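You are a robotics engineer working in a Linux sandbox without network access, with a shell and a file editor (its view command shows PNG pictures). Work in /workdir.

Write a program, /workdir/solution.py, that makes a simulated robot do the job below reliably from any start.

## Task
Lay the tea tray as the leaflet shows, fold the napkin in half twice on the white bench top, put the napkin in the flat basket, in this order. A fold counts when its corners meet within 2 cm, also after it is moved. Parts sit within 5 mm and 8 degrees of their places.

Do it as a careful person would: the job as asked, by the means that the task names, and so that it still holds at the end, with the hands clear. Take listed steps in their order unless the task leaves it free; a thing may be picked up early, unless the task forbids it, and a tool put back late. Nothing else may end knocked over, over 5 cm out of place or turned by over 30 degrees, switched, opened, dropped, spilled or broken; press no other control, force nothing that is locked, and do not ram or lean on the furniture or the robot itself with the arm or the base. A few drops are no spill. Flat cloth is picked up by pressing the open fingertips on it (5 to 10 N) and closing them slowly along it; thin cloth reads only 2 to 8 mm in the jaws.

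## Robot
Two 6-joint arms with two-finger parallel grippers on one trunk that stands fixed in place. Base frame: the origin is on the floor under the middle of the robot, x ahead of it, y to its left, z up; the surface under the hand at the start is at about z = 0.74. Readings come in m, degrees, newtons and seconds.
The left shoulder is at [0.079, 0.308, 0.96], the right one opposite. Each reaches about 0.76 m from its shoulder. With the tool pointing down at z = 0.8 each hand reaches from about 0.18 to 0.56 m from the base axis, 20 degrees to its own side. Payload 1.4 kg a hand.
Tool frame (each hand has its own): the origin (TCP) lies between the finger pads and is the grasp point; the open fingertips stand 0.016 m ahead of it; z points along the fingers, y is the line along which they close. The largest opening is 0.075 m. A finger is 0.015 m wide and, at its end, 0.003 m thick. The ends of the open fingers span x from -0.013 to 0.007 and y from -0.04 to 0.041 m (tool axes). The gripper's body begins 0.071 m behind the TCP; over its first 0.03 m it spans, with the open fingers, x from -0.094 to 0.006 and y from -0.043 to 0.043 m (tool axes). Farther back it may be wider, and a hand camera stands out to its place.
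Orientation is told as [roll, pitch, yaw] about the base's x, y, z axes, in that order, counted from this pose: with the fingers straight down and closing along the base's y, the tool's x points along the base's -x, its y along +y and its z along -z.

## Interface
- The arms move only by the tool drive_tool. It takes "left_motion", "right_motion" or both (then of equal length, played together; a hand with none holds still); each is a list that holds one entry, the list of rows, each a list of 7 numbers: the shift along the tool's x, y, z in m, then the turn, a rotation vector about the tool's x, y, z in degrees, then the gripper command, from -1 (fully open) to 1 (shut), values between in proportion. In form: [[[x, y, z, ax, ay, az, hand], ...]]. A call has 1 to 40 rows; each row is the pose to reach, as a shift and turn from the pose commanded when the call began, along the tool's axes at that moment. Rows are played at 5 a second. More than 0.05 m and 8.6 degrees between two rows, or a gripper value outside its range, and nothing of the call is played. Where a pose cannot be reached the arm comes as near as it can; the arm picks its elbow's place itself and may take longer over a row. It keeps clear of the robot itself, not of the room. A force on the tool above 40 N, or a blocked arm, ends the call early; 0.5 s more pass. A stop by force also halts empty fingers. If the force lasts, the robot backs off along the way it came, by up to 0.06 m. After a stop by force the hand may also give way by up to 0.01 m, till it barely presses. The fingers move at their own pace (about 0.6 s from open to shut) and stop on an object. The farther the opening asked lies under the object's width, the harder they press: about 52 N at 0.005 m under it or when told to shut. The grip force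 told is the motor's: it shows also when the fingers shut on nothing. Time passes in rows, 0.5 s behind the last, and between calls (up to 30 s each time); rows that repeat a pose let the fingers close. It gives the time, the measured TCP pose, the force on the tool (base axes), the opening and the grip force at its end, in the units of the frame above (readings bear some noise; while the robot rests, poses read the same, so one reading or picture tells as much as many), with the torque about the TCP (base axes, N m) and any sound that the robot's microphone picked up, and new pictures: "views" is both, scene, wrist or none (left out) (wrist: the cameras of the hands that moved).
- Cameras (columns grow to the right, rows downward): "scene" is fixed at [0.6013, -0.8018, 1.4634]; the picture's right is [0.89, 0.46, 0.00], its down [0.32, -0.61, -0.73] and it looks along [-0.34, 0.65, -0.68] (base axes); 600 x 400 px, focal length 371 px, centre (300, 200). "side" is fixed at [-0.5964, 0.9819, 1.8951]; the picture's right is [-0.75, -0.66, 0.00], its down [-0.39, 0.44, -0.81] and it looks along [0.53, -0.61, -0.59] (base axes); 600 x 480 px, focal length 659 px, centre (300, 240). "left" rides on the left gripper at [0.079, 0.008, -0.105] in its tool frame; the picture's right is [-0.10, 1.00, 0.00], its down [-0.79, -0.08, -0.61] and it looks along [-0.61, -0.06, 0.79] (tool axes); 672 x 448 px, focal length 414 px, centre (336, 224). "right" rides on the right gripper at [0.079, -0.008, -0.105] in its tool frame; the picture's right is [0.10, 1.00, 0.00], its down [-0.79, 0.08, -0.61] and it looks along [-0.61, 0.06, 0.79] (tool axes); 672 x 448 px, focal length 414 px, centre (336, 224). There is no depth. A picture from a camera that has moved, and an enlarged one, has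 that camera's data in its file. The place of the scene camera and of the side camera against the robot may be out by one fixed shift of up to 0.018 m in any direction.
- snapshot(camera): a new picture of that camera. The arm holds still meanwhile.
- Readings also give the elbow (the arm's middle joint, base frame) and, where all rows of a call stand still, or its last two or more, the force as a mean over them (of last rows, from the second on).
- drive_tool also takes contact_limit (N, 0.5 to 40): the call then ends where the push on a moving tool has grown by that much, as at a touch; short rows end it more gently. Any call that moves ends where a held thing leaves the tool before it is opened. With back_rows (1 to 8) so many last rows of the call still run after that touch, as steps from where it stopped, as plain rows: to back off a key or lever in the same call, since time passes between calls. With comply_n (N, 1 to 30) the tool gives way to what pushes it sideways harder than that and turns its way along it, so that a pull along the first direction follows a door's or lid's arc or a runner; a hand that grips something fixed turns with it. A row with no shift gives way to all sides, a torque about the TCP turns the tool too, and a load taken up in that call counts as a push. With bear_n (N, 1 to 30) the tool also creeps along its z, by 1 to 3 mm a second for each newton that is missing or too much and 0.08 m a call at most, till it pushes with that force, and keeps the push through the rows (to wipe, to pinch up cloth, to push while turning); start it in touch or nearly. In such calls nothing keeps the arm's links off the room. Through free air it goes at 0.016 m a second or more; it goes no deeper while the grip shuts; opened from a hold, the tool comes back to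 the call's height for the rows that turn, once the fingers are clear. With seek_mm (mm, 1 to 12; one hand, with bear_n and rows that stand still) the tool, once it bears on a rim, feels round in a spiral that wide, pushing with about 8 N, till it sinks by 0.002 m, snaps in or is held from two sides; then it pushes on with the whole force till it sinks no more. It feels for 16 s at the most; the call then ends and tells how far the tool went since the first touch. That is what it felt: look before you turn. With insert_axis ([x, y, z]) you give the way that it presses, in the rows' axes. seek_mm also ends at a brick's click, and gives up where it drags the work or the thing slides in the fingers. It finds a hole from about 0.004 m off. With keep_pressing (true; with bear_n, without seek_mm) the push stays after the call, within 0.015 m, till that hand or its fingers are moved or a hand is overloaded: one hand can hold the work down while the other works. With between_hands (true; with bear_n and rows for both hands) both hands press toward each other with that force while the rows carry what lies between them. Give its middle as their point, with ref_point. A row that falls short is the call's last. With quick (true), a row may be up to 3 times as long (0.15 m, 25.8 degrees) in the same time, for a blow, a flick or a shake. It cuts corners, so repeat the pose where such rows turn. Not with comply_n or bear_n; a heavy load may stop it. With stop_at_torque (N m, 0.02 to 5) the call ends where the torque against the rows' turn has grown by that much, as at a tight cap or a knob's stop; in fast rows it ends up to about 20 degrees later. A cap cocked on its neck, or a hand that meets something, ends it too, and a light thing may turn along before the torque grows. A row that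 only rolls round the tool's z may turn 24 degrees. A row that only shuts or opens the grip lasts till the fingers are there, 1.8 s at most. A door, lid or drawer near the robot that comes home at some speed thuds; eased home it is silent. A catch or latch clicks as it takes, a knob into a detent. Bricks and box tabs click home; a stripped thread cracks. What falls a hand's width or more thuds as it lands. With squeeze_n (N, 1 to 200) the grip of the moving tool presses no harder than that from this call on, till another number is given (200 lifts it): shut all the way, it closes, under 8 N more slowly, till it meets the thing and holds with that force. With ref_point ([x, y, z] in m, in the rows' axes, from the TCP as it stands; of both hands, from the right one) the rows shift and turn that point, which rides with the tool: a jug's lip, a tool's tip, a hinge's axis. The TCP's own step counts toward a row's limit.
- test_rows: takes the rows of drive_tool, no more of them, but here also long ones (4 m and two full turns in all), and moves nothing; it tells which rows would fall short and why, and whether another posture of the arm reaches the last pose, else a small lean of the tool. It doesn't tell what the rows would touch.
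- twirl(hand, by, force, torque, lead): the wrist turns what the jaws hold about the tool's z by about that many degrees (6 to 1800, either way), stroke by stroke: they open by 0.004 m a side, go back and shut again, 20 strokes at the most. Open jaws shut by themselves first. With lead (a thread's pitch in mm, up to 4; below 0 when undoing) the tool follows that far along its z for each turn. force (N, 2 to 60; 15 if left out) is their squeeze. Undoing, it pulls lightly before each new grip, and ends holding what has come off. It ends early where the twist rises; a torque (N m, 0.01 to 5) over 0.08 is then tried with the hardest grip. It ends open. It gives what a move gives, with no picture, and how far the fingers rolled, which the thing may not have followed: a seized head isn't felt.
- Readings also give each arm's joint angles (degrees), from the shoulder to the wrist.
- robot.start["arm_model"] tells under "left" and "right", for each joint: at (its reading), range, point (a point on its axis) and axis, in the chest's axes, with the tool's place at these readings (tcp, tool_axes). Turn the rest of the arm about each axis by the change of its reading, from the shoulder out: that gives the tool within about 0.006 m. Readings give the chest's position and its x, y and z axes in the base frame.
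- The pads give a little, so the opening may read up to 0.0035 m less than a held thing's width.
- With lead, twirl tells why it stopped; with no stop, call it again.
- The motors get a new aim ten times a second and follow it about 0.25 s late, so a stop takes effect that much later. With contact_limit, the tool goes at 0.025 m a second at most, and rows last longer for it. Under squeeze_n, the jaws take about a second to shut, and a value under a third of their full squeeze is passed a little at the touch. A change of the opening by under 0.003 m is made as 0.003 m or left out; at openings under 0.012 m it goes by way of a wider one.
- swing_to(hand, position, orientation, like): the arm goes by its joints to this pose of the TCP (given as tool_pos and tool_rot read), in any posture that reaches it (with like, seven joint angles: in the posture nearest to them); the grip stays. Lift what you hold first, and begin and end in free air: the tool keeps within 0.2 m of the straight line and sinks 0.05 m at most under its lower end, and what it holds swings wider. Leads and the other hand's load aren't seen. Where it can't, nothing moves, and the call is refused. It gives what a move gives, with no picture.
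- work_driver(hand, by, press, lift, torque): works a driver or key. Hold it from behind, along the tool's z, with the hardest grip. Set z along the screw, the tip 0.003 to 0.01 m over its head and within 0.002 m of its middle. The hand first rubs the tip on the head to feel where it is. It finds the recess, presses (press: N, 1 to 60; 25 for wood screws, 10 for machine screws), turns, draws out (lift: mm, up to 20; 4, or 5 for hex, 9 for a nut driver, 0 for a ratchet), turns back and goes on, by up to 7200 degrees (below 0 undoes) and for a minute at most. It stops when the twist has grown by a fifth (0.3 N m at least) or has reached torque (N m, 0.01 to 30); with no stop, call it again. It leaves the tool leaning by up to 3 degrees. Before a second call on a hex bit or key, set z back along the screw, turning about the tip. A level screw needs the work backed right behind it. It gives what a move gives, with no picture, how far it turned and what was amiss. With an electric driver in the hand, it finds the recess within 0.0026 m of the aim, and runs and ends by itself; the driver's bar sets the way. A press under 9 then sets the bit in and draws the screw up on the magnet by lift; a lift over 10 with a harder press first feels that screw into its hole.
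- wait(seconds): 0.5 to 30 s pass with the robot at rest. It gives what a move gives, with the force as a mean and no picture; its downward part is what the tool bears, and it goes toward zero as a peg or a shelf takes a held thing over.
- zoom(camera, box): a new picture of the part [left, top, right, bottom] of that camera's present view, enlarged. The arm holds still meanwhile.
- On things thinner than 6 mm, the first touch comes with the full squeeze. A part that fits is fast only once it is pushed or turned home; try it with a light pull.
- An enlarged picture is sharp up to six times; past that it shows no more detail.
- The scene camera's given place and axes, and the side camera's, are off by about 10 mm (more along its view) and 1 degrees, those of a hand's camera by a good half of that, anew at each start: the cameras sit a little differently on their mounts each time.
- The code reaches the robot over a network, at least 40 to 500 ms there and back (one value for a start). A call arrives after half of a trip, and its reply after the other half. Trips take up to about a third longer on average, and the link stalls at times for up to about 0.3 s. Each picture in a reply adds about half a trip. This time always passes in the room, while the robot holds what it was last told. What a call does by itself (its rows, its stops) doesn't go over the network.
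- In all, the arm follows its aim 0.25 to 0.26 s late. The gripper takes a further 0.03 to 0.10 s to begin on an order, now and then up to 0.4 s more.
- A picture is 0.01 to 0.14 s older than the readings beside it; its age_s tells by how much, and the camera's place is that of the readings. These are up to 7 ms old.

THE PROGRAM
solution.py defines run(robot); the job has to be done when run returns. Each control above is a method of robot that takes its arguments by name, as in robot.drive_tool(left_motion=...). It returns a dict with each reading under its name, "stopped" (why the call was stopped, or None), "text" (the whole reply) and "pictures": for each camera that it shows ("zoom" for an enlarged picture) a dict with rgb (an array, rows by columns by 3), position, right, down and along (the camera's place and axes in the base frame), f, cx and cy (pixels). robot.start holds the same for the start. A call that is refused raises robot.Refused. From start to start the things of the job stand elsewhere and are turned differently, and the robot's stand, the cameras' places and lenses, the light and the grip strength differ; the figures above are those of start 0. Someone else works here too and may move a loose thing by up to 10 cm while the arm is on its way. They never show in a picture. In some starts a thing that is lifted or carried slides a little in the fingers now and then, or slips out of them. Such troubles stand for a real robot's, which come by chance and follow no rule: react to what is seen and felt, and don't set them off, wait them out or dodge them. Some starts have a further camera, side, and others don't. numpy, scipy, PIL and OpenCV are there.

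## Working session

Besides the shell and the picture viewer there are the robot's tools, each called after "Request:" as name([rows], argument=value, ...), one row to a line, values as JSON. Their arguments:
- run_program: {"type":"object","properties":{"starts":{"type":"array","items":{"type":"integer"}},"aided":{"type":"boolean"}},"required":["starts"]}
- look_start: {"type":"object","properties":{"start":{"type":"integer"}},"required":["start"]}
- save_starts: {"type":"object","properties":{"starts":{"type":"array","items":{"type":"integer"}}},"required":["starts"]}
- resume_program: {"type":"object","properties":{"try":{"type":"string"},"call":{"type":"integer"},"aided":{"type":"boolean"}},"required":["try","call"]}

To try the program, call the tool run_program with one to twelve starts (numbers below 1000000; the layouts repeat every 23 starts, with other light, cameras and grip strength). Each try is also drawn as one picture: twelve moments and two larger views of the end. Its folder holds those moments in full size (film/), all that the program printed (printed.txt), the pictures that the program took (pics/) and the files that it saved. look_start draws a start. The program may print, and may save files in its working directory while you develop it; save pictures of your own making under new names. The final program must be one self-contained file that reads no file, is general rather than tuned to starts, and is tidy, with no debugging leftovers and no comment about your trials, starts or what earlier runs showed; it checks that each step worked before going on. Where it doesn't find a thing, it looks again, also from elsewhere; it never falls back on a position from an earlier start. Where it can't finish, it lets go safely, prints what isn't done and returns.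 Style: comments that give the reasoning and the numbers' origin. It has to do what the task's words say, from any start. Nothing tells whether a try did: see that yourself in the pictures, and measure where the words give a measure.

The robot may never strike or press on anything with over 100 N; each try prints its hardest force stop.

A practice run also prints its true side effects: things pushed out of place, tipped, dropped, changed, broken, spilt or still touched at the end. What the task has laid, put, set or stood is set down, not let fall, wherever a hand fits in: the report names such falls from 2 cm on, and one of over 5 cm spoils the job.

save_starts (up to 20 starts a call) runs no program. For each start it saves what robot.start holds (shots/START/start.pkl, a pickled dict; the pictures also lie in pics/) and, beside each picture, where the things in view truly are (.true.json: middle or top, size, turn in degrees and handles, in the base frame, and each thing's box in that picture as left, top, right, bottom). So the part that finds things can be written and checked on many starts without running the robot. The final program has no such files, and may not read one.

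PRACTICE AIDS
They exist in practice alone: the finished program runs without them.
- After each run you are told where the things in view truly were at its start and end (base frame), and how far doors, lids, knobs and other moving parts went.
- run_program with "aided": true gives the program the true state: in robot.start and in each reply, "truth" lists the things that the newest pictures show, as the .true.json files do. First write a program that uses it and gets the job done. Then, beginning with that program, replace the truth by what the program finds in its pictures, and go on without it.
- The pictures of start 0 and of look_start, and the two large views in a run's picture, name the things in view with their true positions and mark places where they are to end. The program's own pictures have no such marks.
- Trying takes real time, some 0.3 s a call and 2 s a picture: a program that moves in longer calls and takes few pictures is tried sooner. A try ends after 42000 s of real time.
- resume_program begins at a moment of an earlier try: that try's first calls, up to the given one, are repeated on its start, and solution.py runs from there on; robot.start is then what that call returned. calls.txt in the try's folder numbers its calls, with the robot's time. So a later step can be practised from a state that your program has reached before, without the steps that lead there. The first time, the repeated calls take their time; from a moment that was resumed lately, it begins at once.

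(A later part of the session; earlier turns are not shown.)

```bash
cd /workdir; cat rp.py; cat src/30_view.py src/35_calibrate.py
```

```text
# rebuild a situation from a log
from dev_util import *
import lib; from lib import *
from sv import trueparts
lib.trace=lambda *a: None
KINDS={k.name:k for k in(TEAPOT,TIN,CUP,LID,STRAINER)}
def situation(L,n):
    e=[e for e in L['log'] if e['r'].get('pictures') and e['n']<=n][-1]
    B=Body(type('R',(),{'start':L['start']})); room=Room(B); room.unknown=0
    for a in B.arms:
        a.offset,a.shift,a.mount,a.mount_axes=L['cal'][a.side]; a.read(e['last']); a.goal=a.q
    room.tray,room.basket=Tray(*L['marks'][0]),Basket(*L['marks'][1]); arm=getattr(B,e['args']['camera'])
    if 'state' in e:
        room.parts=[Part(KINDS[k],p,r) for k,p,r in e['state']['parts']]
        for a,s,w in zip(B.arms,e['state']['shift'],e['state']['white']): a.shift,a.white=s,w
        return room,View(pic(e),arm),e
    early=[x for x in L['log'] if x['r'].get('pictures') and x['args']['camera']==arm.side and x['n']<e['n']]
    for x in early[:2]+early[-3:]: View(pic(x),arm).colour
    view=View(pic(e),arm)
    for p in trueparts(e['r'].get('truth') or e['last'].get('truth',[])): room.parts.append(p)
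    return room,view,e
# ---------------------------------------------------------------- pictures

class View:
    """A hand camera's picture; its pose follows the arm's calibration."""

    def __init__(self, picture, arm):
        self.rgb = np.asarray(picture['rgb'])[..., :3]
        self.f, self.centre = picture['f'], np.array([picture['cx'], picture['cy']])
        self.size = np.array(self.rgb.shape[1::-1])
        self.place = np.array(picture['position'], float)
        self.axes = squared_up(np.array([picture['right'], picture['down'], picture['along']]).T)
        self.arm, self.tints = arm, {}
        tool = self.axes @ turn(MOUNTS[arm.side][1]).T
        self.q, self.gap = arm.joints_read_at(self.place - tool @ MOUNTS[arm.side][0], tool), arm.gap
        self.recalibrate()

    def recalibrate(self):
        place, axes = self.arm.pose(self.q)
        self.place, self.axes = place + axes @ self.arm.mount, axes @ self.arm.mount_axes

    def moved(self, place, axes):
        """The same picture, taken for one from another camera pose."""
        other = copy(self)
        other.place, other.axes, other.colour = place, axes, self.colour
        return other

    def without(self, parts, margin=6):
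        """The same picture with these parts, and so many pixels round them, counted as hidden."""
        other = self.moved(self.place, self.axes)
        other.clear = self.clear.copy()
        for part in parts:
            other.clear[cv2.dilate(part.mask(self), np.ones((2 * margin + 1,) * 2)) > 0] = 0
        return other

    def changed(self, change):
        return self.moved(self.place + change[:3], turn(change[3:]) @ self.axes)

    def pixels(self, points):
        local = (np.asarray(points) - self.place) @ self.axes
        return self.centre + self.f * local[..., :2] / np.maximum(local[..., 2:], 1e-3)

    def edge(self, points, ways, outward):
        """Pixels of points on edges that run along `ways`, and the edges' outward normals in the picture."""
        pixels = self.pixels(points)
        normals = unit(self.pixels(points + 1e-4 * ways) - pixels + 1e-12)[:, ::-1] * [1, -1]
        return pixels, normals * np.sign(((self.pixels(points + 1e-4 * outward) - pixels) * normals).sum(axis=1))[:, None]

    def rays(self, pixels):
        local = (np.asarray(pixels, float) - self.centre) / self.f
        return np.concatenate([local, np.ones_like(local[..., :1])], axis=-1) @ self.axes.T

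    def on_level(self, pixels, z):
        rays = self.rays(pixels)
        return self.place + rays * (z - self.place[2]) / np.minimum(rays[..., 2:], -1e-3)

    def inside(self, pixels, margin=2):
        return ((pixels > margin) & (pixels < self.size - margin)).all(axis=-1)

    @cached_property
    def clear(self):
        """1 where the picture shows the room, 0 where the camera's own gripper is in the way."""
        mask = np.ones(self.rgb.shape[:2], np.uint8)
        outlines = finger_pixels(self, self.arm.mount, self.arm.mount_axes, FINGER_SHADOW)
        for outline in outlines:
            cv2.fillPoly(mask, [np.round(outline).astype(np.int32)], 0)
        mask[int(outlines[:, 0, 1].min()) - 45:] = 0
        return cv2.erode(mask, np.ones((5, 5), np.uint8)).astype(np.float32)

    def shows(self, pixels, margin=2):
        return self.inside(pixels, margin) & (sample(self.clear, pixels) > 0.99)

    @cached_property
    def colour(self):
        """The picture with its cast and exposure taken out: the white bench is about (1, 1, 1)."""
        rgb = self.rgb.astype(np.float32) + 2
        pixels = grid_over([2, 2], self.size, 4)
        spots = self.on_level(pixels, BENCH)
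        on_bench = (spots[..., 0] > 0.2) & (spots[..., 0] < 0.85) & (abs(spots[..., 1]) < 0.75) & self.shows(pixels)
        some = sample(rgb, pixels)[on_bench]
        grey = some[(some.min(axis=1) > 0.8 * some.max(axis=1)) & (some[:, 1] > 0.45 * self.arm.white[1])]
        if len(grey) > 500:
            self.arm.white = np.median(grey[grey[:, 1] >= np.percentile(grey[:, 1], 50)], axis=0)
        return rgb / self.arm.white

    def from_above(self, image, grid, z):
        """An image of this view, redrawn on a grid of places (..., 2) at height z; 0 where unseen."""
        pixels = self.pixels(np.concatenate([grid, np.full(grid.shape[:-1] + (1,), z)], axis=-1))
        return sample(image * self.clear, pixels) * self.inside(pixels)


def grid_over(low, high, step):
    return np.stack(np.meshgrid(np.arange(low[0], high[0], step), np.arange(low[1], high[1], step),
                                indexing='ij'), axis=-1)


def ramp(values, zero, one):
    return np.clip((values - zero) / (one - zero), 0, 1).astype(np.float32)


def sample(image, pixels):
    """Image values at sub-pixel places; the last axis is the colour, if there is one."""
    where = np.asarray(pixels, np.float32).reshape(-1, pixels.shape[-2], 2) - 0.5
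    values = cv2.remap(image, where, None, cv2.INTER_LINEAR, borderMode=cv2.BORDER_REPLICATE)
    return values.reshape(pixels.shape[:-1] + image.shape[2:])


def peak_of(curves):
    """Sub-sample place and height of each row's highest point."""
    rows = np.arange(len(curves))
    best = curves[:, 1:-1].argmax(axis=1) + 1
    a, b, c = curves[rows, best - 1], curves[rows, best], curves[rows, best + 1]
    return best + np.clip(0.5 * (a - c) / np.minimum(a - 2 * b + c, -1e-9), -0.5, 0.5), b


def across(pixels, normals, reach):
    """Half-pixel steps along the normals, and the places that they lead to."""
    steps = np.arange(-reach, reach + 0.25, 0.5)
    return steps, pixels[:, None] + normals[:, None] * steps[:, None]


# ---------------------------------------------------------------- calibration

# The edge of a finger as its own camera sees it (tool frame, y from the finger's inner face):
# up the far side, across the tip, down the near side.
FINGER_EDGE = np.array([[-0.0478, 0.0020, -0.0332], [-0.0179, 0.0001, 0.0012], [-0.0054, 0.0002, 0.0155],
                        [0.0049, 0.0001, 0.0154], [0.0057, 0.0027, 0.0161], [0.0069, 0.0069, -0.0132],
                        [0.0083, 0.0212, -0.0509]])
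FINGER_SHADOW = np.vstack([FINGER_EDGE, [[0.009, 0.026, -0.066], [-0.02, 0.026, -0.075], [-0.06, 0.002, -0.06]]])

# The tray's rings in its own frame (x, y, radius of the 6 mm wide band's middle), from the
# leaflet's view from above: teapot, tin, three cups.
RINGS = np.array([[-0.045, 0.035, 0.0376], [0.075, 0.050, 0.0271],
                  [-0.075, -0.058, 0.0246], [0.0, -0.058, 0.0246], [0.075, -0.058, 0.0246]])
RING_LEVEL = BENCH + 0.012
TRAY_FLOOR, TRAY_RIM = BENCH + 0.008, BENCH + 0.016
TRAY_HALF = np.array([0.12, 0.10])
BASKET_HALF, BASKET_FLOOR, BASKET_RIM = 0.0955, BENCH + 0.004, BENCH + 0.028
SEARCH_STEP = 0.004

Sighting = namedtuple('Sighting', 'view landmark seen weights')


def finger_pixels(view, mount, mount_axes, shape=FINGER_EDGE):
    both = np.array([shape * [1, side, 1] + [0, side * view.gap / 2, 0] for side in (1, -1)])
    local = (both - mount) @ mount_axes
    return view.centre + view.f * local[..., :2] / local[..., 2:]


def find_mount(arm, views):
    """Set the camera's true place on the gripper from the dark fingers' outline in its pictures.

    The views must have the same opening. Each pixel's brightest value among them is used,
    so that the fingers stand out wherever some picture has a light ground behind them.
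    """
    bright = np.max([view.rgb.astype(np.float32).mean(axis=2) for view in views], axis=0)
    counts = [8, 4, 3, 2, 6, 12]
    piece = np.repeat(np.arange(6), counts)
    share = np.concatenate([0.05 + 0.9 * (np.arange(n) + 0.5) / n for n in counts])[:, None]
    mount, mount_axes = np.array(MOUNTS[arm.side][0]), turn(MOUNTS[arm.side][1])

    def outline(change):
        corners = finger_pixels(views[0], mount + change[:3], turn(change[3:]) @ mount_axes)
        way = corners[:, piece + 1] - corners[:, piece]
        normals = unit(way)[..., ::-1] * [[[1, -1]], [[-1, 1]]]
        return (corners[:, piece] + way * share).reshape(-1, 2), normals.reshape(-1, 2)

    def contrast(change):
        pixels, normals = outline(change)
        outer, inner = sample(bright, np.array([pixels + 6 * normals, pixels - 6 * normals])) + 8
        return np.clip(np.log(outer / inner), -0.3, 0.7).mean()

    sideways = np.arange(-0.016, 0.017, 0.002)
    change = max((np.r_[mount_axes @ [x, y, z], 0, 0, 0] for x in sideways for y in sideways
                  for z in np.arange(-0.016, 0.017, 0.004)), key=contrast)
    for reach in (9, 6, 4, 3):
        pixels, normals = outline(change)
        steps, places = across(pixels, normals, reach)
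        values = sample(bright, places)
        at, rise = peak_of((values[:, 3:] - values[:, :-3]) / values.max(axis=1, keepdims=True))
        edges = pixels + normals * (steps[0] + 0.5 * at + 0.75)[:, None]
        good = (rise > 0.12) & (values[:, :3].mean(axis=1) < 0.7 * values[:, -3:].mean(axis=1)) & (pixels[:, 1] < 360)

        def misfit(x):
            p, n = outline(x)
            return np.r_[((edges - p) * n).sum(axis=1)[good] / 0.4, x[:3] / 0.005, x[3:] / 0.007]
        fit = least_squares(misfit, change, loss='soft_l1', x_scale=0.001)
        change = fit.x
    if (abs(fit.fun[:-6]) < 2).sum() < 40:
        raise Trouble(f'the {arm.side} fingers are not clear in their camera')
    arm.mount, arm.mount_axes = mount + change[:3], turn(change[3:]) @ mount_axes


class Landmark:
    """A rigid thing lying on the bench, by which a camera can tell where it is."""
    level = BENCH

    def __init__(self, x, y, yaw):
        self.place, self.yaw = np.array([x, y, self.level]), yaw
        self.axes = about_z(yaw)

    def local(self, points):
        return (points - self.place) @ self.axes

    def sight(self, view, leeway=np.repeat([0.03, 0.08], 3)):
        """The camera's pose in this thing's frame, and the weights of its six errors."""
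        seen = view.moved(self.local(view.place), self.axes.T @ view.axes)
        change = self.rough_change(seen, leeway)
        for reach in self.reaches:
            seen = seen.changed(change)
            misses = self.measure(seen, reach)
            fit = least_squares(lambda x: np.r_[misses(seen.changed(x)), x / leeway], np.zeros(6),
                                loss='soft_l1', x_scale=0.01)
            change = fit.x
        if np.median(abs(fit.fun[:-6])) > 0.8:
            raise Trouble('the landmark does not fit')
        # The joints' play (0.6 mm, 0.15 degrees) comes on top of what the picture leaves open.
        spread = np.linalg.inv(fit.jac.T @ fit.jac) + np.diag(np.repeat([0.0006, 0.0026], 3) ** 2)
        return Sighting(view, self, seen.changed(change), np.linalg.inv(np.linalg.cholesky(spread)))

    @classmethod
    def best_match(cls, grid, yaws, scales, score_for):
        """The highest of score_for(places of a kernel in the thing's frame) over the grid, and the thing there."""
        around = grid_over([-0.16, -0.16], [0.161, 0.161], SEARCH_STEP)
        best = (-1.0, None)
        for yaw in rad(yaws):
            for scale in scales:
                score = sum(cv2.filter2D(image, -1, (part / part.sum()).astype(np.float32), borderType=0)
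                            for image, part in score_for(around @ about_z(yaw)[:2, :2] / scale))
                at = np.unravel_index(score.argmax(), score.shape)
                if score[at] > best[0]:
                    best = (float(score[at]), cls(*grid[at], yaw))
        return best


def goldness(view):
    red, green, blue = np.moveaxis(view.colour, -1, 0)
    return np.maximum(0, np.minimum(green - blue, 2.2 * (green - 0.55 * red)))


def off_rings(points):
    """Signed distance of tray-frame points from the nearest ring's middle line."""
    misses = np.linalg.norm(points[..., None, :2] - RINGS[:, :2], axis=-1) - RINGS[:, 2]
    return np.take_along_axis(misses, abs(misses).argmin(axis=-1)[..., None], -1)[..., 0]


class Tray(Landmark):
    level, reaches = RING_LEVEL, (0.009, 0.007, 0.007)

    def ring(self, index):
        """The spot on the tray's floor in the middle of a ring."""
        return at_height(self.place + self.axes @ [*RINGS[index, :2], 0], TRAY_FLOOR)

    @classmethod
    def search(cls, view, yaws=range(0, 360, 5)):
        """Best match of gold rings on a dark ground in this view: (score up to 1, tray)."""
        grid = grid_over([0.0, -0.4], [0.8, 0.9], SEARCH_STEP)
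        gold = ramp(goldness(view), 0.08, 0.2)
        dark = ramp(view.colour.max(axis=2), 0.75, 0.5) * (1 - gold)
        gold, dark = (view.from_above(image, grid, RING_LEVEL) for image in (gold, dark))
        gold_nearby = cv2.GaussianBlur(cv2.dilate(gold, np.ones((2, 2))), (0, 0), 0.8)

        def score_for(local):
            miss = abs(off_rings(local))
            return ((0.65 * gold_nearby, miss < 0.003),
                    (0.35 * dark - 0.8 * gold, (miss > 0.010) & (abs(local) < TRAY_HALF - 0.006).all(axis=-1)))
        return cls.best_match(grid, yaws, (0.93, 1.0, 1.07), score_for)

    @staticmethod
    def rough_change(seen, leeway):
        gold = np.argwhere((goldness(seen) > 0.14) & (seen.clear > 0))[:, ::-1] + 0.5
        gold = gold[abs(off_rings(seen.on_level(gold, 0))) < 0.016]
        if len(gold) < 150:
            raise Trouble('no rings in view')
        gold = gold[::len(gold) // 600 + 1]
        return least_squares(lambda x: np.r_[off_rings(seen.changed(x).on_level(gold, 0)) / 0.003, x / leeway],
                             np.zeros(6), loss='cauchy', x_scale=0.01).x

    @staticmethod
    def measure(seen, reach):
        """Find the rings' middle lines; gives the function that tells a camera pose's misfit to them."""
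        angles = np.arange(48) * np.pi / 24
        rings = np.repeat(RINGS, 48, axis=0)
        outward = np.tile(np.c_[np.cos(angles), np.sin(angles), 0 * angles], (5, 1))
        middles = rings * [1, 1, 0] + outward * rings[:, 2:]
        steps = np.arange(-reach, reach + 1e-6, 0.0003)
        pixels = seen.pixels(middles[:, None] + outward[:, None] * steps[:, None])
        shown = seen.shows(pixels)
        gold = sample(goldness(seen), pixels) * shown
        top = gold.max(axis=1, keepdims=True) + 1e-6
        band = ramp(gold / top, 0.35, 0.65)
        width, middle = band.sum(axis=1) * 0.0003, (band * steps).sum(axis=1) / (band.sum(axis=1) + 1e-6)
        ends = (sample(seen.colour.max(axis=2), pixels) * shown)[:, [0, -1]].max(axis=1)
        whole = (shown | (abs(steps - middle[:, None]) > width[:, None] / 2 + 0.0006)).all(axis=1)
        good = whole & (top[:, 0] > 0.1) & (band[:, [0, -1]].max(axis=1) == 0) & (width > 0.004) & (width < 0.009) & (ends < 0.8)
        if good.sum() < 12:
            raise Trouble('too little of the rings in view')
        found, rings = seen.pixels(middles + outward * middle[:, None])[good], rings[good]
        return lambda view: (np.linalg.norm((view.on_level(found, 0) - rings)[:, :2], axis=1) - rings[:, 2]) / 0.0005


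class Basket(Landmark):
    reaches = (22, 10, 5, 3)

    @classmethod
    def search(cls, view, yaws=range(-45, 45, 5)):
        """Best match of a tan square in this view: (score up to 1, basket)."""
        grid = grid_over([0.0, -0.9], [0.8, 0.5], SEARCH_STEP)
        tan = view.from_above(ramp(goldness(view) / view.colour.max(axis=2), 0.12, 0.22), grid, BENCH + 0.016)

        def score_for(local):
            out = abs(local).max(axis=-1) - BASKET_HALF
            return (tan, out < 0), (-0.7 * tan, (out > 0.008) & (out < 0.024))
        return cls.best_match(grid, yaws, (1.05,), score_for)

    @staticmethod
    def rough_change(seen, leeway):
        return np.zeros(6)

    @staticmethod
    def measure(seen, reach):
        """Find the outline of the overhanging rim; seen from outside, that is its lower edge, 4 mm down."""
        outward = np.repeat([flat(angle) for angle in np.arange(4) * np.pi / 2], 30, axis=0)
        way = cross(UP, outward)
        points = outward * BASKET_HALF + way * np.tile(np.linspace(-0.08, 0.08, 30), 4)[:, None]
        points[:, 2] = BASKET_RIM - BENCH - 0.004 * (outward @ seen.place > BASKET_HALF)
        pixels, normals = seen.edge(points, way, outward)
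        steps, places = across(pixels, normals, reach + 2)
        tan = sample(goldness(seen), places)
        beyond = np.maximum.accumulate(tan[:, ::-1], axis=1)[:, ::-1]
        at, drop = peak_of(np.where(beyond[:, 4:] < 0.6 * tan[:, :-4].max(axis=1, keepdims=True),
                                    tan[:, :-4] - tan[:, 4:], 0))
        good = (drop > 0.05) & seen.shows(places).all(axis=1)
        if (good.reshape(4, -1).sum(axis=1) >= 8).sum() < 3:
            raise Trouble('too little of the basket in view')
        found = pixels + normals * (steps[0] + 0.5 * at + 1)[:, None]
        return lambda view: ((view.pixels(points) - found) * normals).sum(axis=1)[good] / 0.7


def fit_arm(arm, sightings, loose):
    """Set an arm's offsets, and the places of the `loose` landmarks, from sightings; gives each one's misfit.

    Only the wrist may be far off. The first arm also fixes the common frame, by leaving
    its hand, in the middle of its workspace, where the readings put it.
    """
    usual = np.array([0.0, 0.3, 1.6, 1.2, np.pi / 2, 0.0])
    usual_place = arm.chain(usual)[0]
    before = [np.r_[thing.place[:2], thing.yaw] for thing in loose]

    def misfit(x):
        arm.offset, arm.shift = x[:6], x[6:9]
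        for thing, was, change in zip(loose, before, x[9:].reshape(-1, 3)):
            thing.__init__(*(was + change))
        errors = []
        for view, thing, seen, weights in sightings:
            view.recalibrate()
            errors.append(weights @ np.r_[thing.local(view.place) - seen.place,
                                          turn_of(thing.axes.T @ view.axes @ seen.axes.T)])
        return np.r_[np.concatenate(errors), x[:6] / rad([0.3, 0.3, 0.3, 6, 6, 6]),
                     (arm.pose(usual)[0] - usual_place) / 0.01, x[9:] / 0.3]
    fit = least_squares(misfit, np.r_[arm.offset, arm.shift, np.zeros(3 * len(loose))],
                        x_scale=0.01, loss='soft_l1', f_scale=2)
    return np.sqrt((misfit(fit.x)[:6 * len(sightings)].reshape(-1, 6) ** 2).mean(axis=1))
```

```bash
cd /workdir && wc -l src/*.py && cat src/50_room.py src/60_survey.py
```

```text
    78 src/10_geometry.py
   148 src/20_arm.py
   107 src/25_body.py
   120 src/30_view.py
   244 src/35_calibrate.py
    98 src/40_shapes.py
   225 src/45_parts.py
    40 src/47_leaflet.py
   213 src/50_room.py
   154 src/60_survey.py
   432 src/70_tray.py
   159 src/80_napkin.py
   259 src/82_pinch.py
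   324 src/85_folds.py
    48 src/90_run.py
  2649 total
# ---------------------------------------------------------------- keeping clear

def finger_balls():
    """Balls (x, y, z, radius) that fill one finger, in the tool frame with y from its inner face."""
    balls = []
    for z in (0.014, 0.008, 0.001, -0.008, -0.019, -0.032, -0.047, -0.062):
        radius = np.interp(z, [-0.07, -0.051, -0.013, 0.016], [0.026, 0.021, 0.007, 0.003]) / 2
        far = np.interp(z, [-0.065, -0.033, 0.001, 0.016], [-0.09, -0.048, -0.018, -0.0054])
        count = int((0.006 - far) / max(2.5 * radius, 0.008)) + 1
        balls += [(x, radius, z, radius) for x in np.linspace(far + radius, 0.006 - radius, count)]
    return np.array(balls)


FINGER_BALLS = finger_balls()
OPEN_FINGERS = np.vstack([(FINGER_BALLS + [0, FULL_GAP / 2, 0, 0]) * [1, side, 1, 1] for side in (1, -1)])
# The gripper's body, the wrist behind it (0.044 off the TCP) and the camera's rod, with some room to spare.
HAND_BALLS = np.array([(x, y, -0.09, 0.022) for x in (-0.076, -0.044, -0.012) for y in (-0.028, 0, 0.028)]
                      + [(-0.044, 0, z, 0.04) for z in (-0.125, -0.16, -0.2)]
                      + [(x, 0, -0.116, 0.012) for x in (0.005, 0.025, 0.045, 0.065)])
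# The slab that carries the shoulders, as the robot's own reach test bounds it.
SLAB_FRONT, SLAB_TOP, SLAB_HALF = 0.15, 0.85, 0.52
# From the camera toward the middle of what the fingers leave free of its picture (tool axes).
SIGHT_LINE = np.array([-0.454, 0.0, 0.891])
RISES = (0, 0.008, 0.016, 0.028, 0.042, 0.06, 0.085, 0.12, 0.16)


def arm_balls(arm, q, gap):
    """Balls that fill the arm from its elbow on: (centres, radii), the fingers' first."""
    place, axes, joints = arm.true_chain(q)
    finger = FINGER_BALLS + [0, gap / 2, 0, 0]
    camera = np.r_[arm.mount - 0.009 * arm.mount_axes[:, 2], 0.017]
    hand = np.vstack([finger, finger * [1, -1, 1, 1], HAND_BALLS, camera])
    motor = joints[5] + 0.065 * unit(cross(cross(axes[:, 2], joints[4] - joints[5]), axes[:, 2])) + 0.03 * -axes[:, 2]
    links = np.vstack([motor, np.linspace(joints[3], joints[2], 6), np.linspace(joints[2], joints[1], 6)[1:4]])
    return np.vstack([place + hand[:, :3] @ axes.T, links]), np.r_[hand[:, 3], np.full(len(links), 0.045)]


def rim_points(landmark, half, top):
    """Points along the top of a landmark's rectangular rim."""
    t = np.linspace(-1, 1, 60)
    square = np.vstack([np.c_[t, 0 * t + side][:, ::way] for side in (-1, 1) for way in (-1, 1)])
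    return np.c_[landmark.place[:2] + square * half @ landmark.axes[:2, :2].T, np.full(len(square), top)]


class Room:
    """What is known to stand on the bench, and the ways round it."""

    def __init__(self, body):
        self.body, self.parts = body, []
        self.tray = self.basket = None
        self.leaflet = Leaflet([0.63, 0.0, BENCH], 0.0, 1.0)
        self.unknown = 0.08        # up to this height anything may stand, till the parts are found
        self.label_known = False   # whether the tin's turn has been read off an edge of its label
        self.cloth = None          # the napkin's outline as it was last seen
        self.napkin = None         # a frame in the middle of where the napkin should be now

    def others(self, part):
        return [other for other in self.parts if other is not part]

    def note_label(self, tin, view, others=()):
        self.label_known |= read_label(tin, view, others, guess=not self.label_known)

    def gauge(self, arm, near=(), alone=False, touching=False):
        """A function that tells the least distance of the arm (posture, opening) from everything.

        The parts in `near` are being worked on and may come 8 mm closer. `alone` leaves the other arm out,
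        and `touching` lets the fingers come down on the bench.
        """
        things = [part.at(part.kind.shape.skin) for part in self.parts if part not in near and part is not arm.load]
        things += [rim_points(thing, half, top) for thing, half, top
                   in ((self.tray, TRAY_HALF, TRAY_RIM), (self.basket, BASKET_HALF, BASKET_RIM)) if thing]
        trees = [(cKDTree(np.vstack(points)), allowance) for points, allowance
                 in ((things, 0.0), ([part.at(part.kind.shape.skin) for part in near], 0.008)) if points]
        other = self.body.other(arm)
        other_centres, other_radii = arm_balls(other, other.goal, other.jaws)
        fingers, ground = 2 * len(FINGER_BALLS), BENCH + self.unknown
        load = arm.load and arm.held[0] + arm.load.kind.shape.skin[::3] @ arm.held[1].T

        def clearance(q, gap):
            centres, radii = arm_balls(arm, q, gap)
            distances = [] if alone else [(cdist(centres, other_centres) - radii[:, None] - other_radii).min() - 0.01]
            centres, radii = centres[:-3], radii[:-3]
            distances.append((centres[fingers:, 2] - radii[fingers:]).min() - ground)
            distances += [] if touching else [centres[:, 2].min() - ground + 0.012]
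            if load is not None:
                place, axes = arm.pose(q)
                centres, radii = np.vstack([centres, place + load @ axes.T]), np.r_[radii, np.zeros(len(load))]
            for gaps in (from_trunk(centres), self.leaflet.distance(centres),
                         *(tree.query(centres, distance_upper_bound=0.1)[0] + more for tree, more in trees)):
                distances.append((gaps - radii).min())
            # The robot refuses to bring the camera or the open fingers near its trunk, and goes by its readings in that.
            place, axes = arm.chain(q)[:2]
            guarded = np.vstack([OPEN_FINGERS, np.r_[MOUNTS[arm.side][0], 0.006]])
            return min(*distances, (from_trunk(place + guarded[:, :3] @ axes.T) - guarded[:, 3]).min() - 0.02)
        return clearance

    def route(self, arm, goal, gap, near=()):
        """Postures from where the arm is to `goal` that keep clear, or None.

        A part may slip from the fingers, so it stays upright and as low as it can: each 25 mm
        above its lower end counts as much as going the way once more.
        """
        clearance = self.gauge(arm, near)
        ends = [(arm.pose(q)[0], clearance(q, gap) - 0.002) for q in (arm.goal, goal)]

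        def clear(q):
            # 15 mm all round, or what the two ends leave while the hand is near them.
            return q is not None and clearance(q, gap) > min(
                0.015, *(space + 0.1 * apart(arm.pose(q)[0], end) for end, space in ends))
        best, least = None, np.inf
        for bow in (0, 0.04, -0.04, 0.08, -0.08, 0.13, -0.13, 0.2, -0.2):
            stations = sweep(arm, arm.goal, goal, bow)
            places = np.array([place for place, _, _ in stations])
            steps = np.linalg.norm(np.gradient(places, axis=0), axis=1) + 1e-3
            rises, cost = [], steps.sum()
            for step, (place, axes, seed) in zip(steps, stations):
                if cost < least:
                    rises.append(next((rise for rise in RISES if clear(drawn_in(arm, place + rise * UP, axes, seed))), np.inf))
                    cost += step * rises[-1] / (0.025 if arm.load else 0.2)
            if cost < least:
                track = over_rises(arm, stations, rises, goal)
                if track and all(map(clear, track)):
                    best, least = track, cost
        return best

    def follow(self, arm, track, step=0.04, gap=None, **options):
        """Move through postures in free air."""
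        if not self.body.play({arm: paced(arm, track, step)}, None if gap is None else {arm: gap}, **options):
            self.body.renew_aim(arm)
            raise Trouble(f'the {arm.side} arm was stopped on its way')

    def go(self, arm, goal, gap=FULL_GAP, near=()):
        """Take the empty hand to a posture; False if there is no clear way."""
        track = self.route(arm, goal, max(gap, arm.jaws), near)
        if track:
            self.follow(arm, track, gap=gap)
        return bool(track)

    def park(self, arm):
        """Take the hand up and out to its own side."""
        goal = arm.solve(np.array([0.22, 0.55 * arm.sign, 1.02]), hand_axes(0.9 * arm.sign, 0.3))
        if abs(goal - arm.goal).max() > 0.2 and not self.go(arm, goal):
            raise Trouble(f'no way to take the {arm.side} arm aside')

    def peer(self, arm, spot, yaw, tilt, distance):
        """A picture of a spot, from as near to this direction (degrees) and distance as can be, or None."""
        clearance = self.gauge(arm)
        options = product((0, 15, -15, 35, -35), (0, 8, -8, 16, 26, 36), (1, 0.88, 1.12, 0.76, 1.3))
        for swing, lean, share in sorted(options, key=lambda o: abs(o[0]) / 2 + abs(o[1]) + 60 * abs(o[2] - 1)):
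            axes = hand_axes(rad(yaw + swing), rad(tilt + lean))
            goal = arm.solve(spot - axes @ (share * distance * SIGHT_LINE + arm.mount), axes)
            try:
                if goal is not None and goal[2] > EASY_ELBOW and clearance(goal, FULL_GAP) > 0.02 and self.go(arm, goal):
                    return self.body.look(arm)
            except Trouble:
                break
        return None


def from_trunk(points):
    """Distance of points from the slab and the two shoulder posts on it."""
    x, y, z = points.T
    beyond = np.maximum(np.c_[x - SLAB_FRONT, abs(y) - SLAB_HALF, z - SLAB_TOP], 0)
    return np.minimum(np.linalg.norm(beyond, axis=1), np.maximum(np.hypot(x - 0.06, abs(y) - 0.3) - 0.06, z - 1.02))


def drawn_in(arm, place, axes, seed):
    """The posture for a pose; where reach runs out, the hand draws back toward the shoulder. None if that fails."""
    there = arm.pose(seed)
    if np.allclose(there[0], place, atol=1e-4) and np.allclose(there[1], axes, atol=1e-3):
        return seed
    back = -flat(arm.bearing(place)[0])
    postures = (arm.solve(place + by * back, axes, seed) for by in (0, 0.008, 0.02, 0.04, 0.07, 0.11))
    return next((q for q in postures if q is not None and q[2] > min(seed[2], EASY_ELBOW) - 0.03), None)


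def lifted(arm, q, z):
    """Postures that raise the TCP to a height, as far as it will go."""
    (place, axes), track = arm.pose(q), [q]
    for height in np.linspace(place[2], z, int((z - place[2]) / 0.015) + 2)[1:] if z > place[2] + 0.002 else ():
        higher = drawn_in(arm, at_height(place, height), axes, track[-1])
        track += [] if higher is None else [higher]
    return track


def sweep(arm, start, end, bow):
    """Stations (place, axes, posture near it) on the joints' way, bowed aside in a half ellipse that deep."""
    p, far = arm.pose(start)[0], arm.pose(end)[0]
    aside = flat(heading(far - p) + np.pi / 2)
    count = int(max((np.linalg.norm(far - p) + 2 * abs(bow)) / 0.02, abs(end - start).max() / 0.12)) + 3
    stations = []
    for angle in np.linspace(0, np.pi, count):
        q = start + (end - start) * (angle / np.pi + (1 - np.cos(angle)) / 2) / 2
        place, axes = arm.pose(q)
        if arm.load:
            place, axes = at_height(place, min(p[2], far[2])), turn(cross(axes @ arm.held[1][:, 2], UP)) @ axes
        stations.append((place + bow * np.sin(angle) * aside, axes, q))
    return stations


def over_rises(arm, stations, rises, goal):
    """A track, in steps of 0.06 rad at most, that passes each station and its neighbours that high up, or None."""
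    index = np.arange(len(rises))
    heights = np.array([place[2] for place, _, _ in stations]) + rises
    heights[[0, -1]] = np.maximum(heights[[0, -1]], [arm.pose(q)[0][2] for q in (arm.goal, goal)])
    if arm.load or max(rises) > 0:
        heights = (heights - 0.025 * np.maximum(abs(index - index[:, None]) - 1, 0)).max(axis=1)
    corners = [drawn_in(arm, at_height(place, z), axes, seed) for (place, axes, seed), z in zip(stations, heights)]
    if any(q is None for q in corners):
        return None
    return filled(lifted(arm, arm.goal, heights[0]) + corners[1:-1] + lifted(arm, goal, heights[-1])[::-1], 0.06)


# ---------------------------------------------------------------- the survey

WORK_AREA = (0.19, -0.80), (0.86, 0.74)
# Looks over the left half of the bench, mirrored for the right: spot (x, y), yaw, tilt, distance.
# The first four cover it; the others see it from elsewhere.
OVERVIEW = [(0.32, 0.33, 0, 0, 0.38), (0.52, 0.50, 10, 12, 0.40), (0.54, 0.16, -10, 12, 0.40), (0.66, 0.34, 0, 22, 0.42),
            (0.36, 0.14, -40, 5, 0.38), (0.36, 0.54, 40, 5, 0.38), (0.58, 0.26, -45, 18, 0.40),
            (0.58, 0.46, 45, 18, 0.40), (0.62, 0.02, -20, 25, 0.40), (0.66, 0.62, 25, 25, 0.42)]
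# Looks at a landmark (yaw, tilt, distance) that turn the wrist's three joints enough to tell their errors apart.
ROUND_LOOKS = [(0, 0, 0.34), (70, 0, 0.33), (-70, 0, 0.33), (40, 12, 0.35), (-40, 12, 0.35), (100, 10, 0.33),
               (-100, 10, 0.33)]
SIDE_LOOKS = [(45, 15, 0.42), (80, 20, 0.45), (110, 20, 0.45)]


def overview(room, arm, looks):
    views = (room.peer(arm, np.array([x, arm.sign * y, BENCH]), arm.sign * yaw, tilt, distance)
             for x, y, yaw, tilt, distance in looks)
    return [view for view in views if view]


def looks_everywhere(room, looks):
    views = []
    for arm in room.body.arms:
        room.park(room.body.other(arm))
        views += overview(room, arm, looks)
    return views


def looks_at(room, spot, swings, tilt, distance):
    """Pictures of a spot by the nearer hand, from these directions off its straight way there, each when asked for."""
    arm = min(room.body.arms, key=lambda arm: arm.bearing(spot)[1])
    room.park(room.body.other(arm))
    ahead = np.degrees(arm.bearing(spot)[0])
    yield from filter(None, (room.peer(arm, spot, ahead + swing, tilt, distance) for swing in swings))


def sightings_of(landmark, views, turned=15):
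    """What these views tell of a landmark that is known only roughly, if they show enough of it."""
    found = []
    for view in views:
        score, seen = landmark.search(view, np.degrees(landmark.yaw) + np.arange(-turned, turned + 1, 5))
        try:
            if score > 0.45:
                found.append(seen.sight(view)._replace(landmark=landmark))
        except Trouble:
            pass
    return found


def was_moved(room, landmark):
    """Look whether someone has moved the tray or the basket; if so, note where it is now, with what stands on it."""
    for view in looks_at(room, landmark.place, (0, 45, -45, 90, -90), 0, 0.36):
        for sighting in sightings_of(landmark, [view.without(room.parts)], 40):
            axes = view.axes @ sighting.seen.axes.T
            place, yaw = view.place - axes @ sighting.seen.place, heading(axes[:, 0])
            trace('LANDMARK', type(landmark).__name__, ((place - landmark.place) * 1e3).round(1), round(np.degrees(wrapped(yaw - landmark.yaw)), 1))
            if apart(place, landmark.place) < 0.008 and abs(wrapped(yaw - landmark.yaw)) < rad(3):
                return False
            before, riders = copy(landmark), [part for part in room.parts if not off_tray(room, part.place)]
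            landmark.__init__(*place[:2], yaw)
            for part in riders if landmark is room.tray else ():
                part.place = landmark.place + landmark.axes @ before.local(part.place)
                part.axes = landmark.axes @ before.axes.T @ part.axes
            return True
    trace('LANDMARK unseen')
    return False


def calibrate(room, arm, kind, worst):
    """Find the landmark on an arm's side of the bench and calibrate the arm by it; gives it and the views taken.

    A sighting that misfits by over 3 times its expected error is left out; over `worst`, the landmark has moved.
    """
    room.park(room.body.other(arm))
    views = []
    for looks in (OVERVIEW[:4], OVERVIEW[4:]):
        views += overview(room, arm, looks)
        score, landmark = max((kind.search(view) for view in views), key=lambda match: match[0])
        if score > 0.62:
            break
    if score < 0.5:
        raise Trouble(f'the {kind.__name__.lower()} is not to be seen')
    close = [view for view in (room.peer(arm, landmark.place, *look) for look in ROUND_LOOKS) if view]
    # The tray ties the second arm into the first one's frame.
    across_bench = [view for view in (room.peer(arm, room.tray.place, *look) for look in SIDE_LOOKS if room.tray) if view]
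    views += close + across_bench
    find_mount(arm, views)
    for view in views:
        view.recalibrate()
    sightings = sightings_of(landmark, close) + sightings_of(room.tray, across_bench)
    while len(sightings) >= 3:
        misfits = fit_arm(arm, sightings, [landmark])
        trace('calibrate', arm.side, len(close), len(across_bench), misfits.round(1))
        if misfits.max() < 3:
            for view in views:
                view.recalibrate()
            return landmark, views
        if misfits.max() > worst:
            break
        del sightings[misfits.argmax()]
    raise Trouble(f'the {arm.side} arm could not be calibrated')


def find_parts(room, views):
    """Find the seven parts, looking again from elsewhere if one is not seen twice over."""
    for looks in (OVERVIEW[4:], OVERVIEW[:4], ()):
        # The teapot comes first, as bits of it look like its lid.
        parts = []
        for kind, count in ((TEAPOT, 1), (TIN, 1), (CUP, 3), (LID, 1), (STRAINER, 1)):
            parts += agreed_parts(kind, views, *WORK_AREA, BENCH, parts)[:count]
        if len(parts) == 7 and min(part.score for part in parts) > 0.55:
            break
        views = views + looks_everywhere(room, looks)
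    if len(parts) < 7:
        raise Trouble('not all parts of the tea set are to be seen')
    room.parts, room.unknown = parts, 0.0
    tin = parts[1]
    for view in views:
        seek_label(room, tin, view)


def seek_label(room, tin, view):
    """Unless the tin's turn is known, learn what this view tells of it."""
    if view and not room.label_known and view.inside(view.pixels(tin.middle)):
        seen = tin.fitted(view, standing(TIN), room.others(tin))
        if seen.score > 0.7:
            room.note_label(seen, view, room.others(tin))
            tin.axes = seen.axes


def calibrate_both(room):
    """Calibrate both arms in one frame; gives the views taken."""
    for worst in (8, 8, np.inf):
        try:
            room.tray = room.basket = None
            room.tray, left_views = calibrate(room, room.body.left, Tray, worst)
            room.basket, right_views = calibrate(room, room.body.right, Basket, worst)
            if was_moved(room, room.tray):
                raise Trouble('the tray, which ties the arms together, was moved meanwhile')
            return left_views + right_views
        except Trouble as trouble:
            print(f'Trying again: {trouble}.')
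    raise Trouble('the arms could not be calibrated')


def survey(room):
    """Calibrate the arms and find everything on the bench."""
    for arm in room.body.arms:
        room.body.renew_aim(arm)
    views = calibrate_both(room)
    room.leaflet = Leaflet.search(views)
    find_parts(room, views)
    with suppress(Trouble):
        room.napkin = Sheet(Cloth(room, views[:4] + [view for view in views if view.arm is room.body.right][:4], BENCH).middle, 0.0)
```

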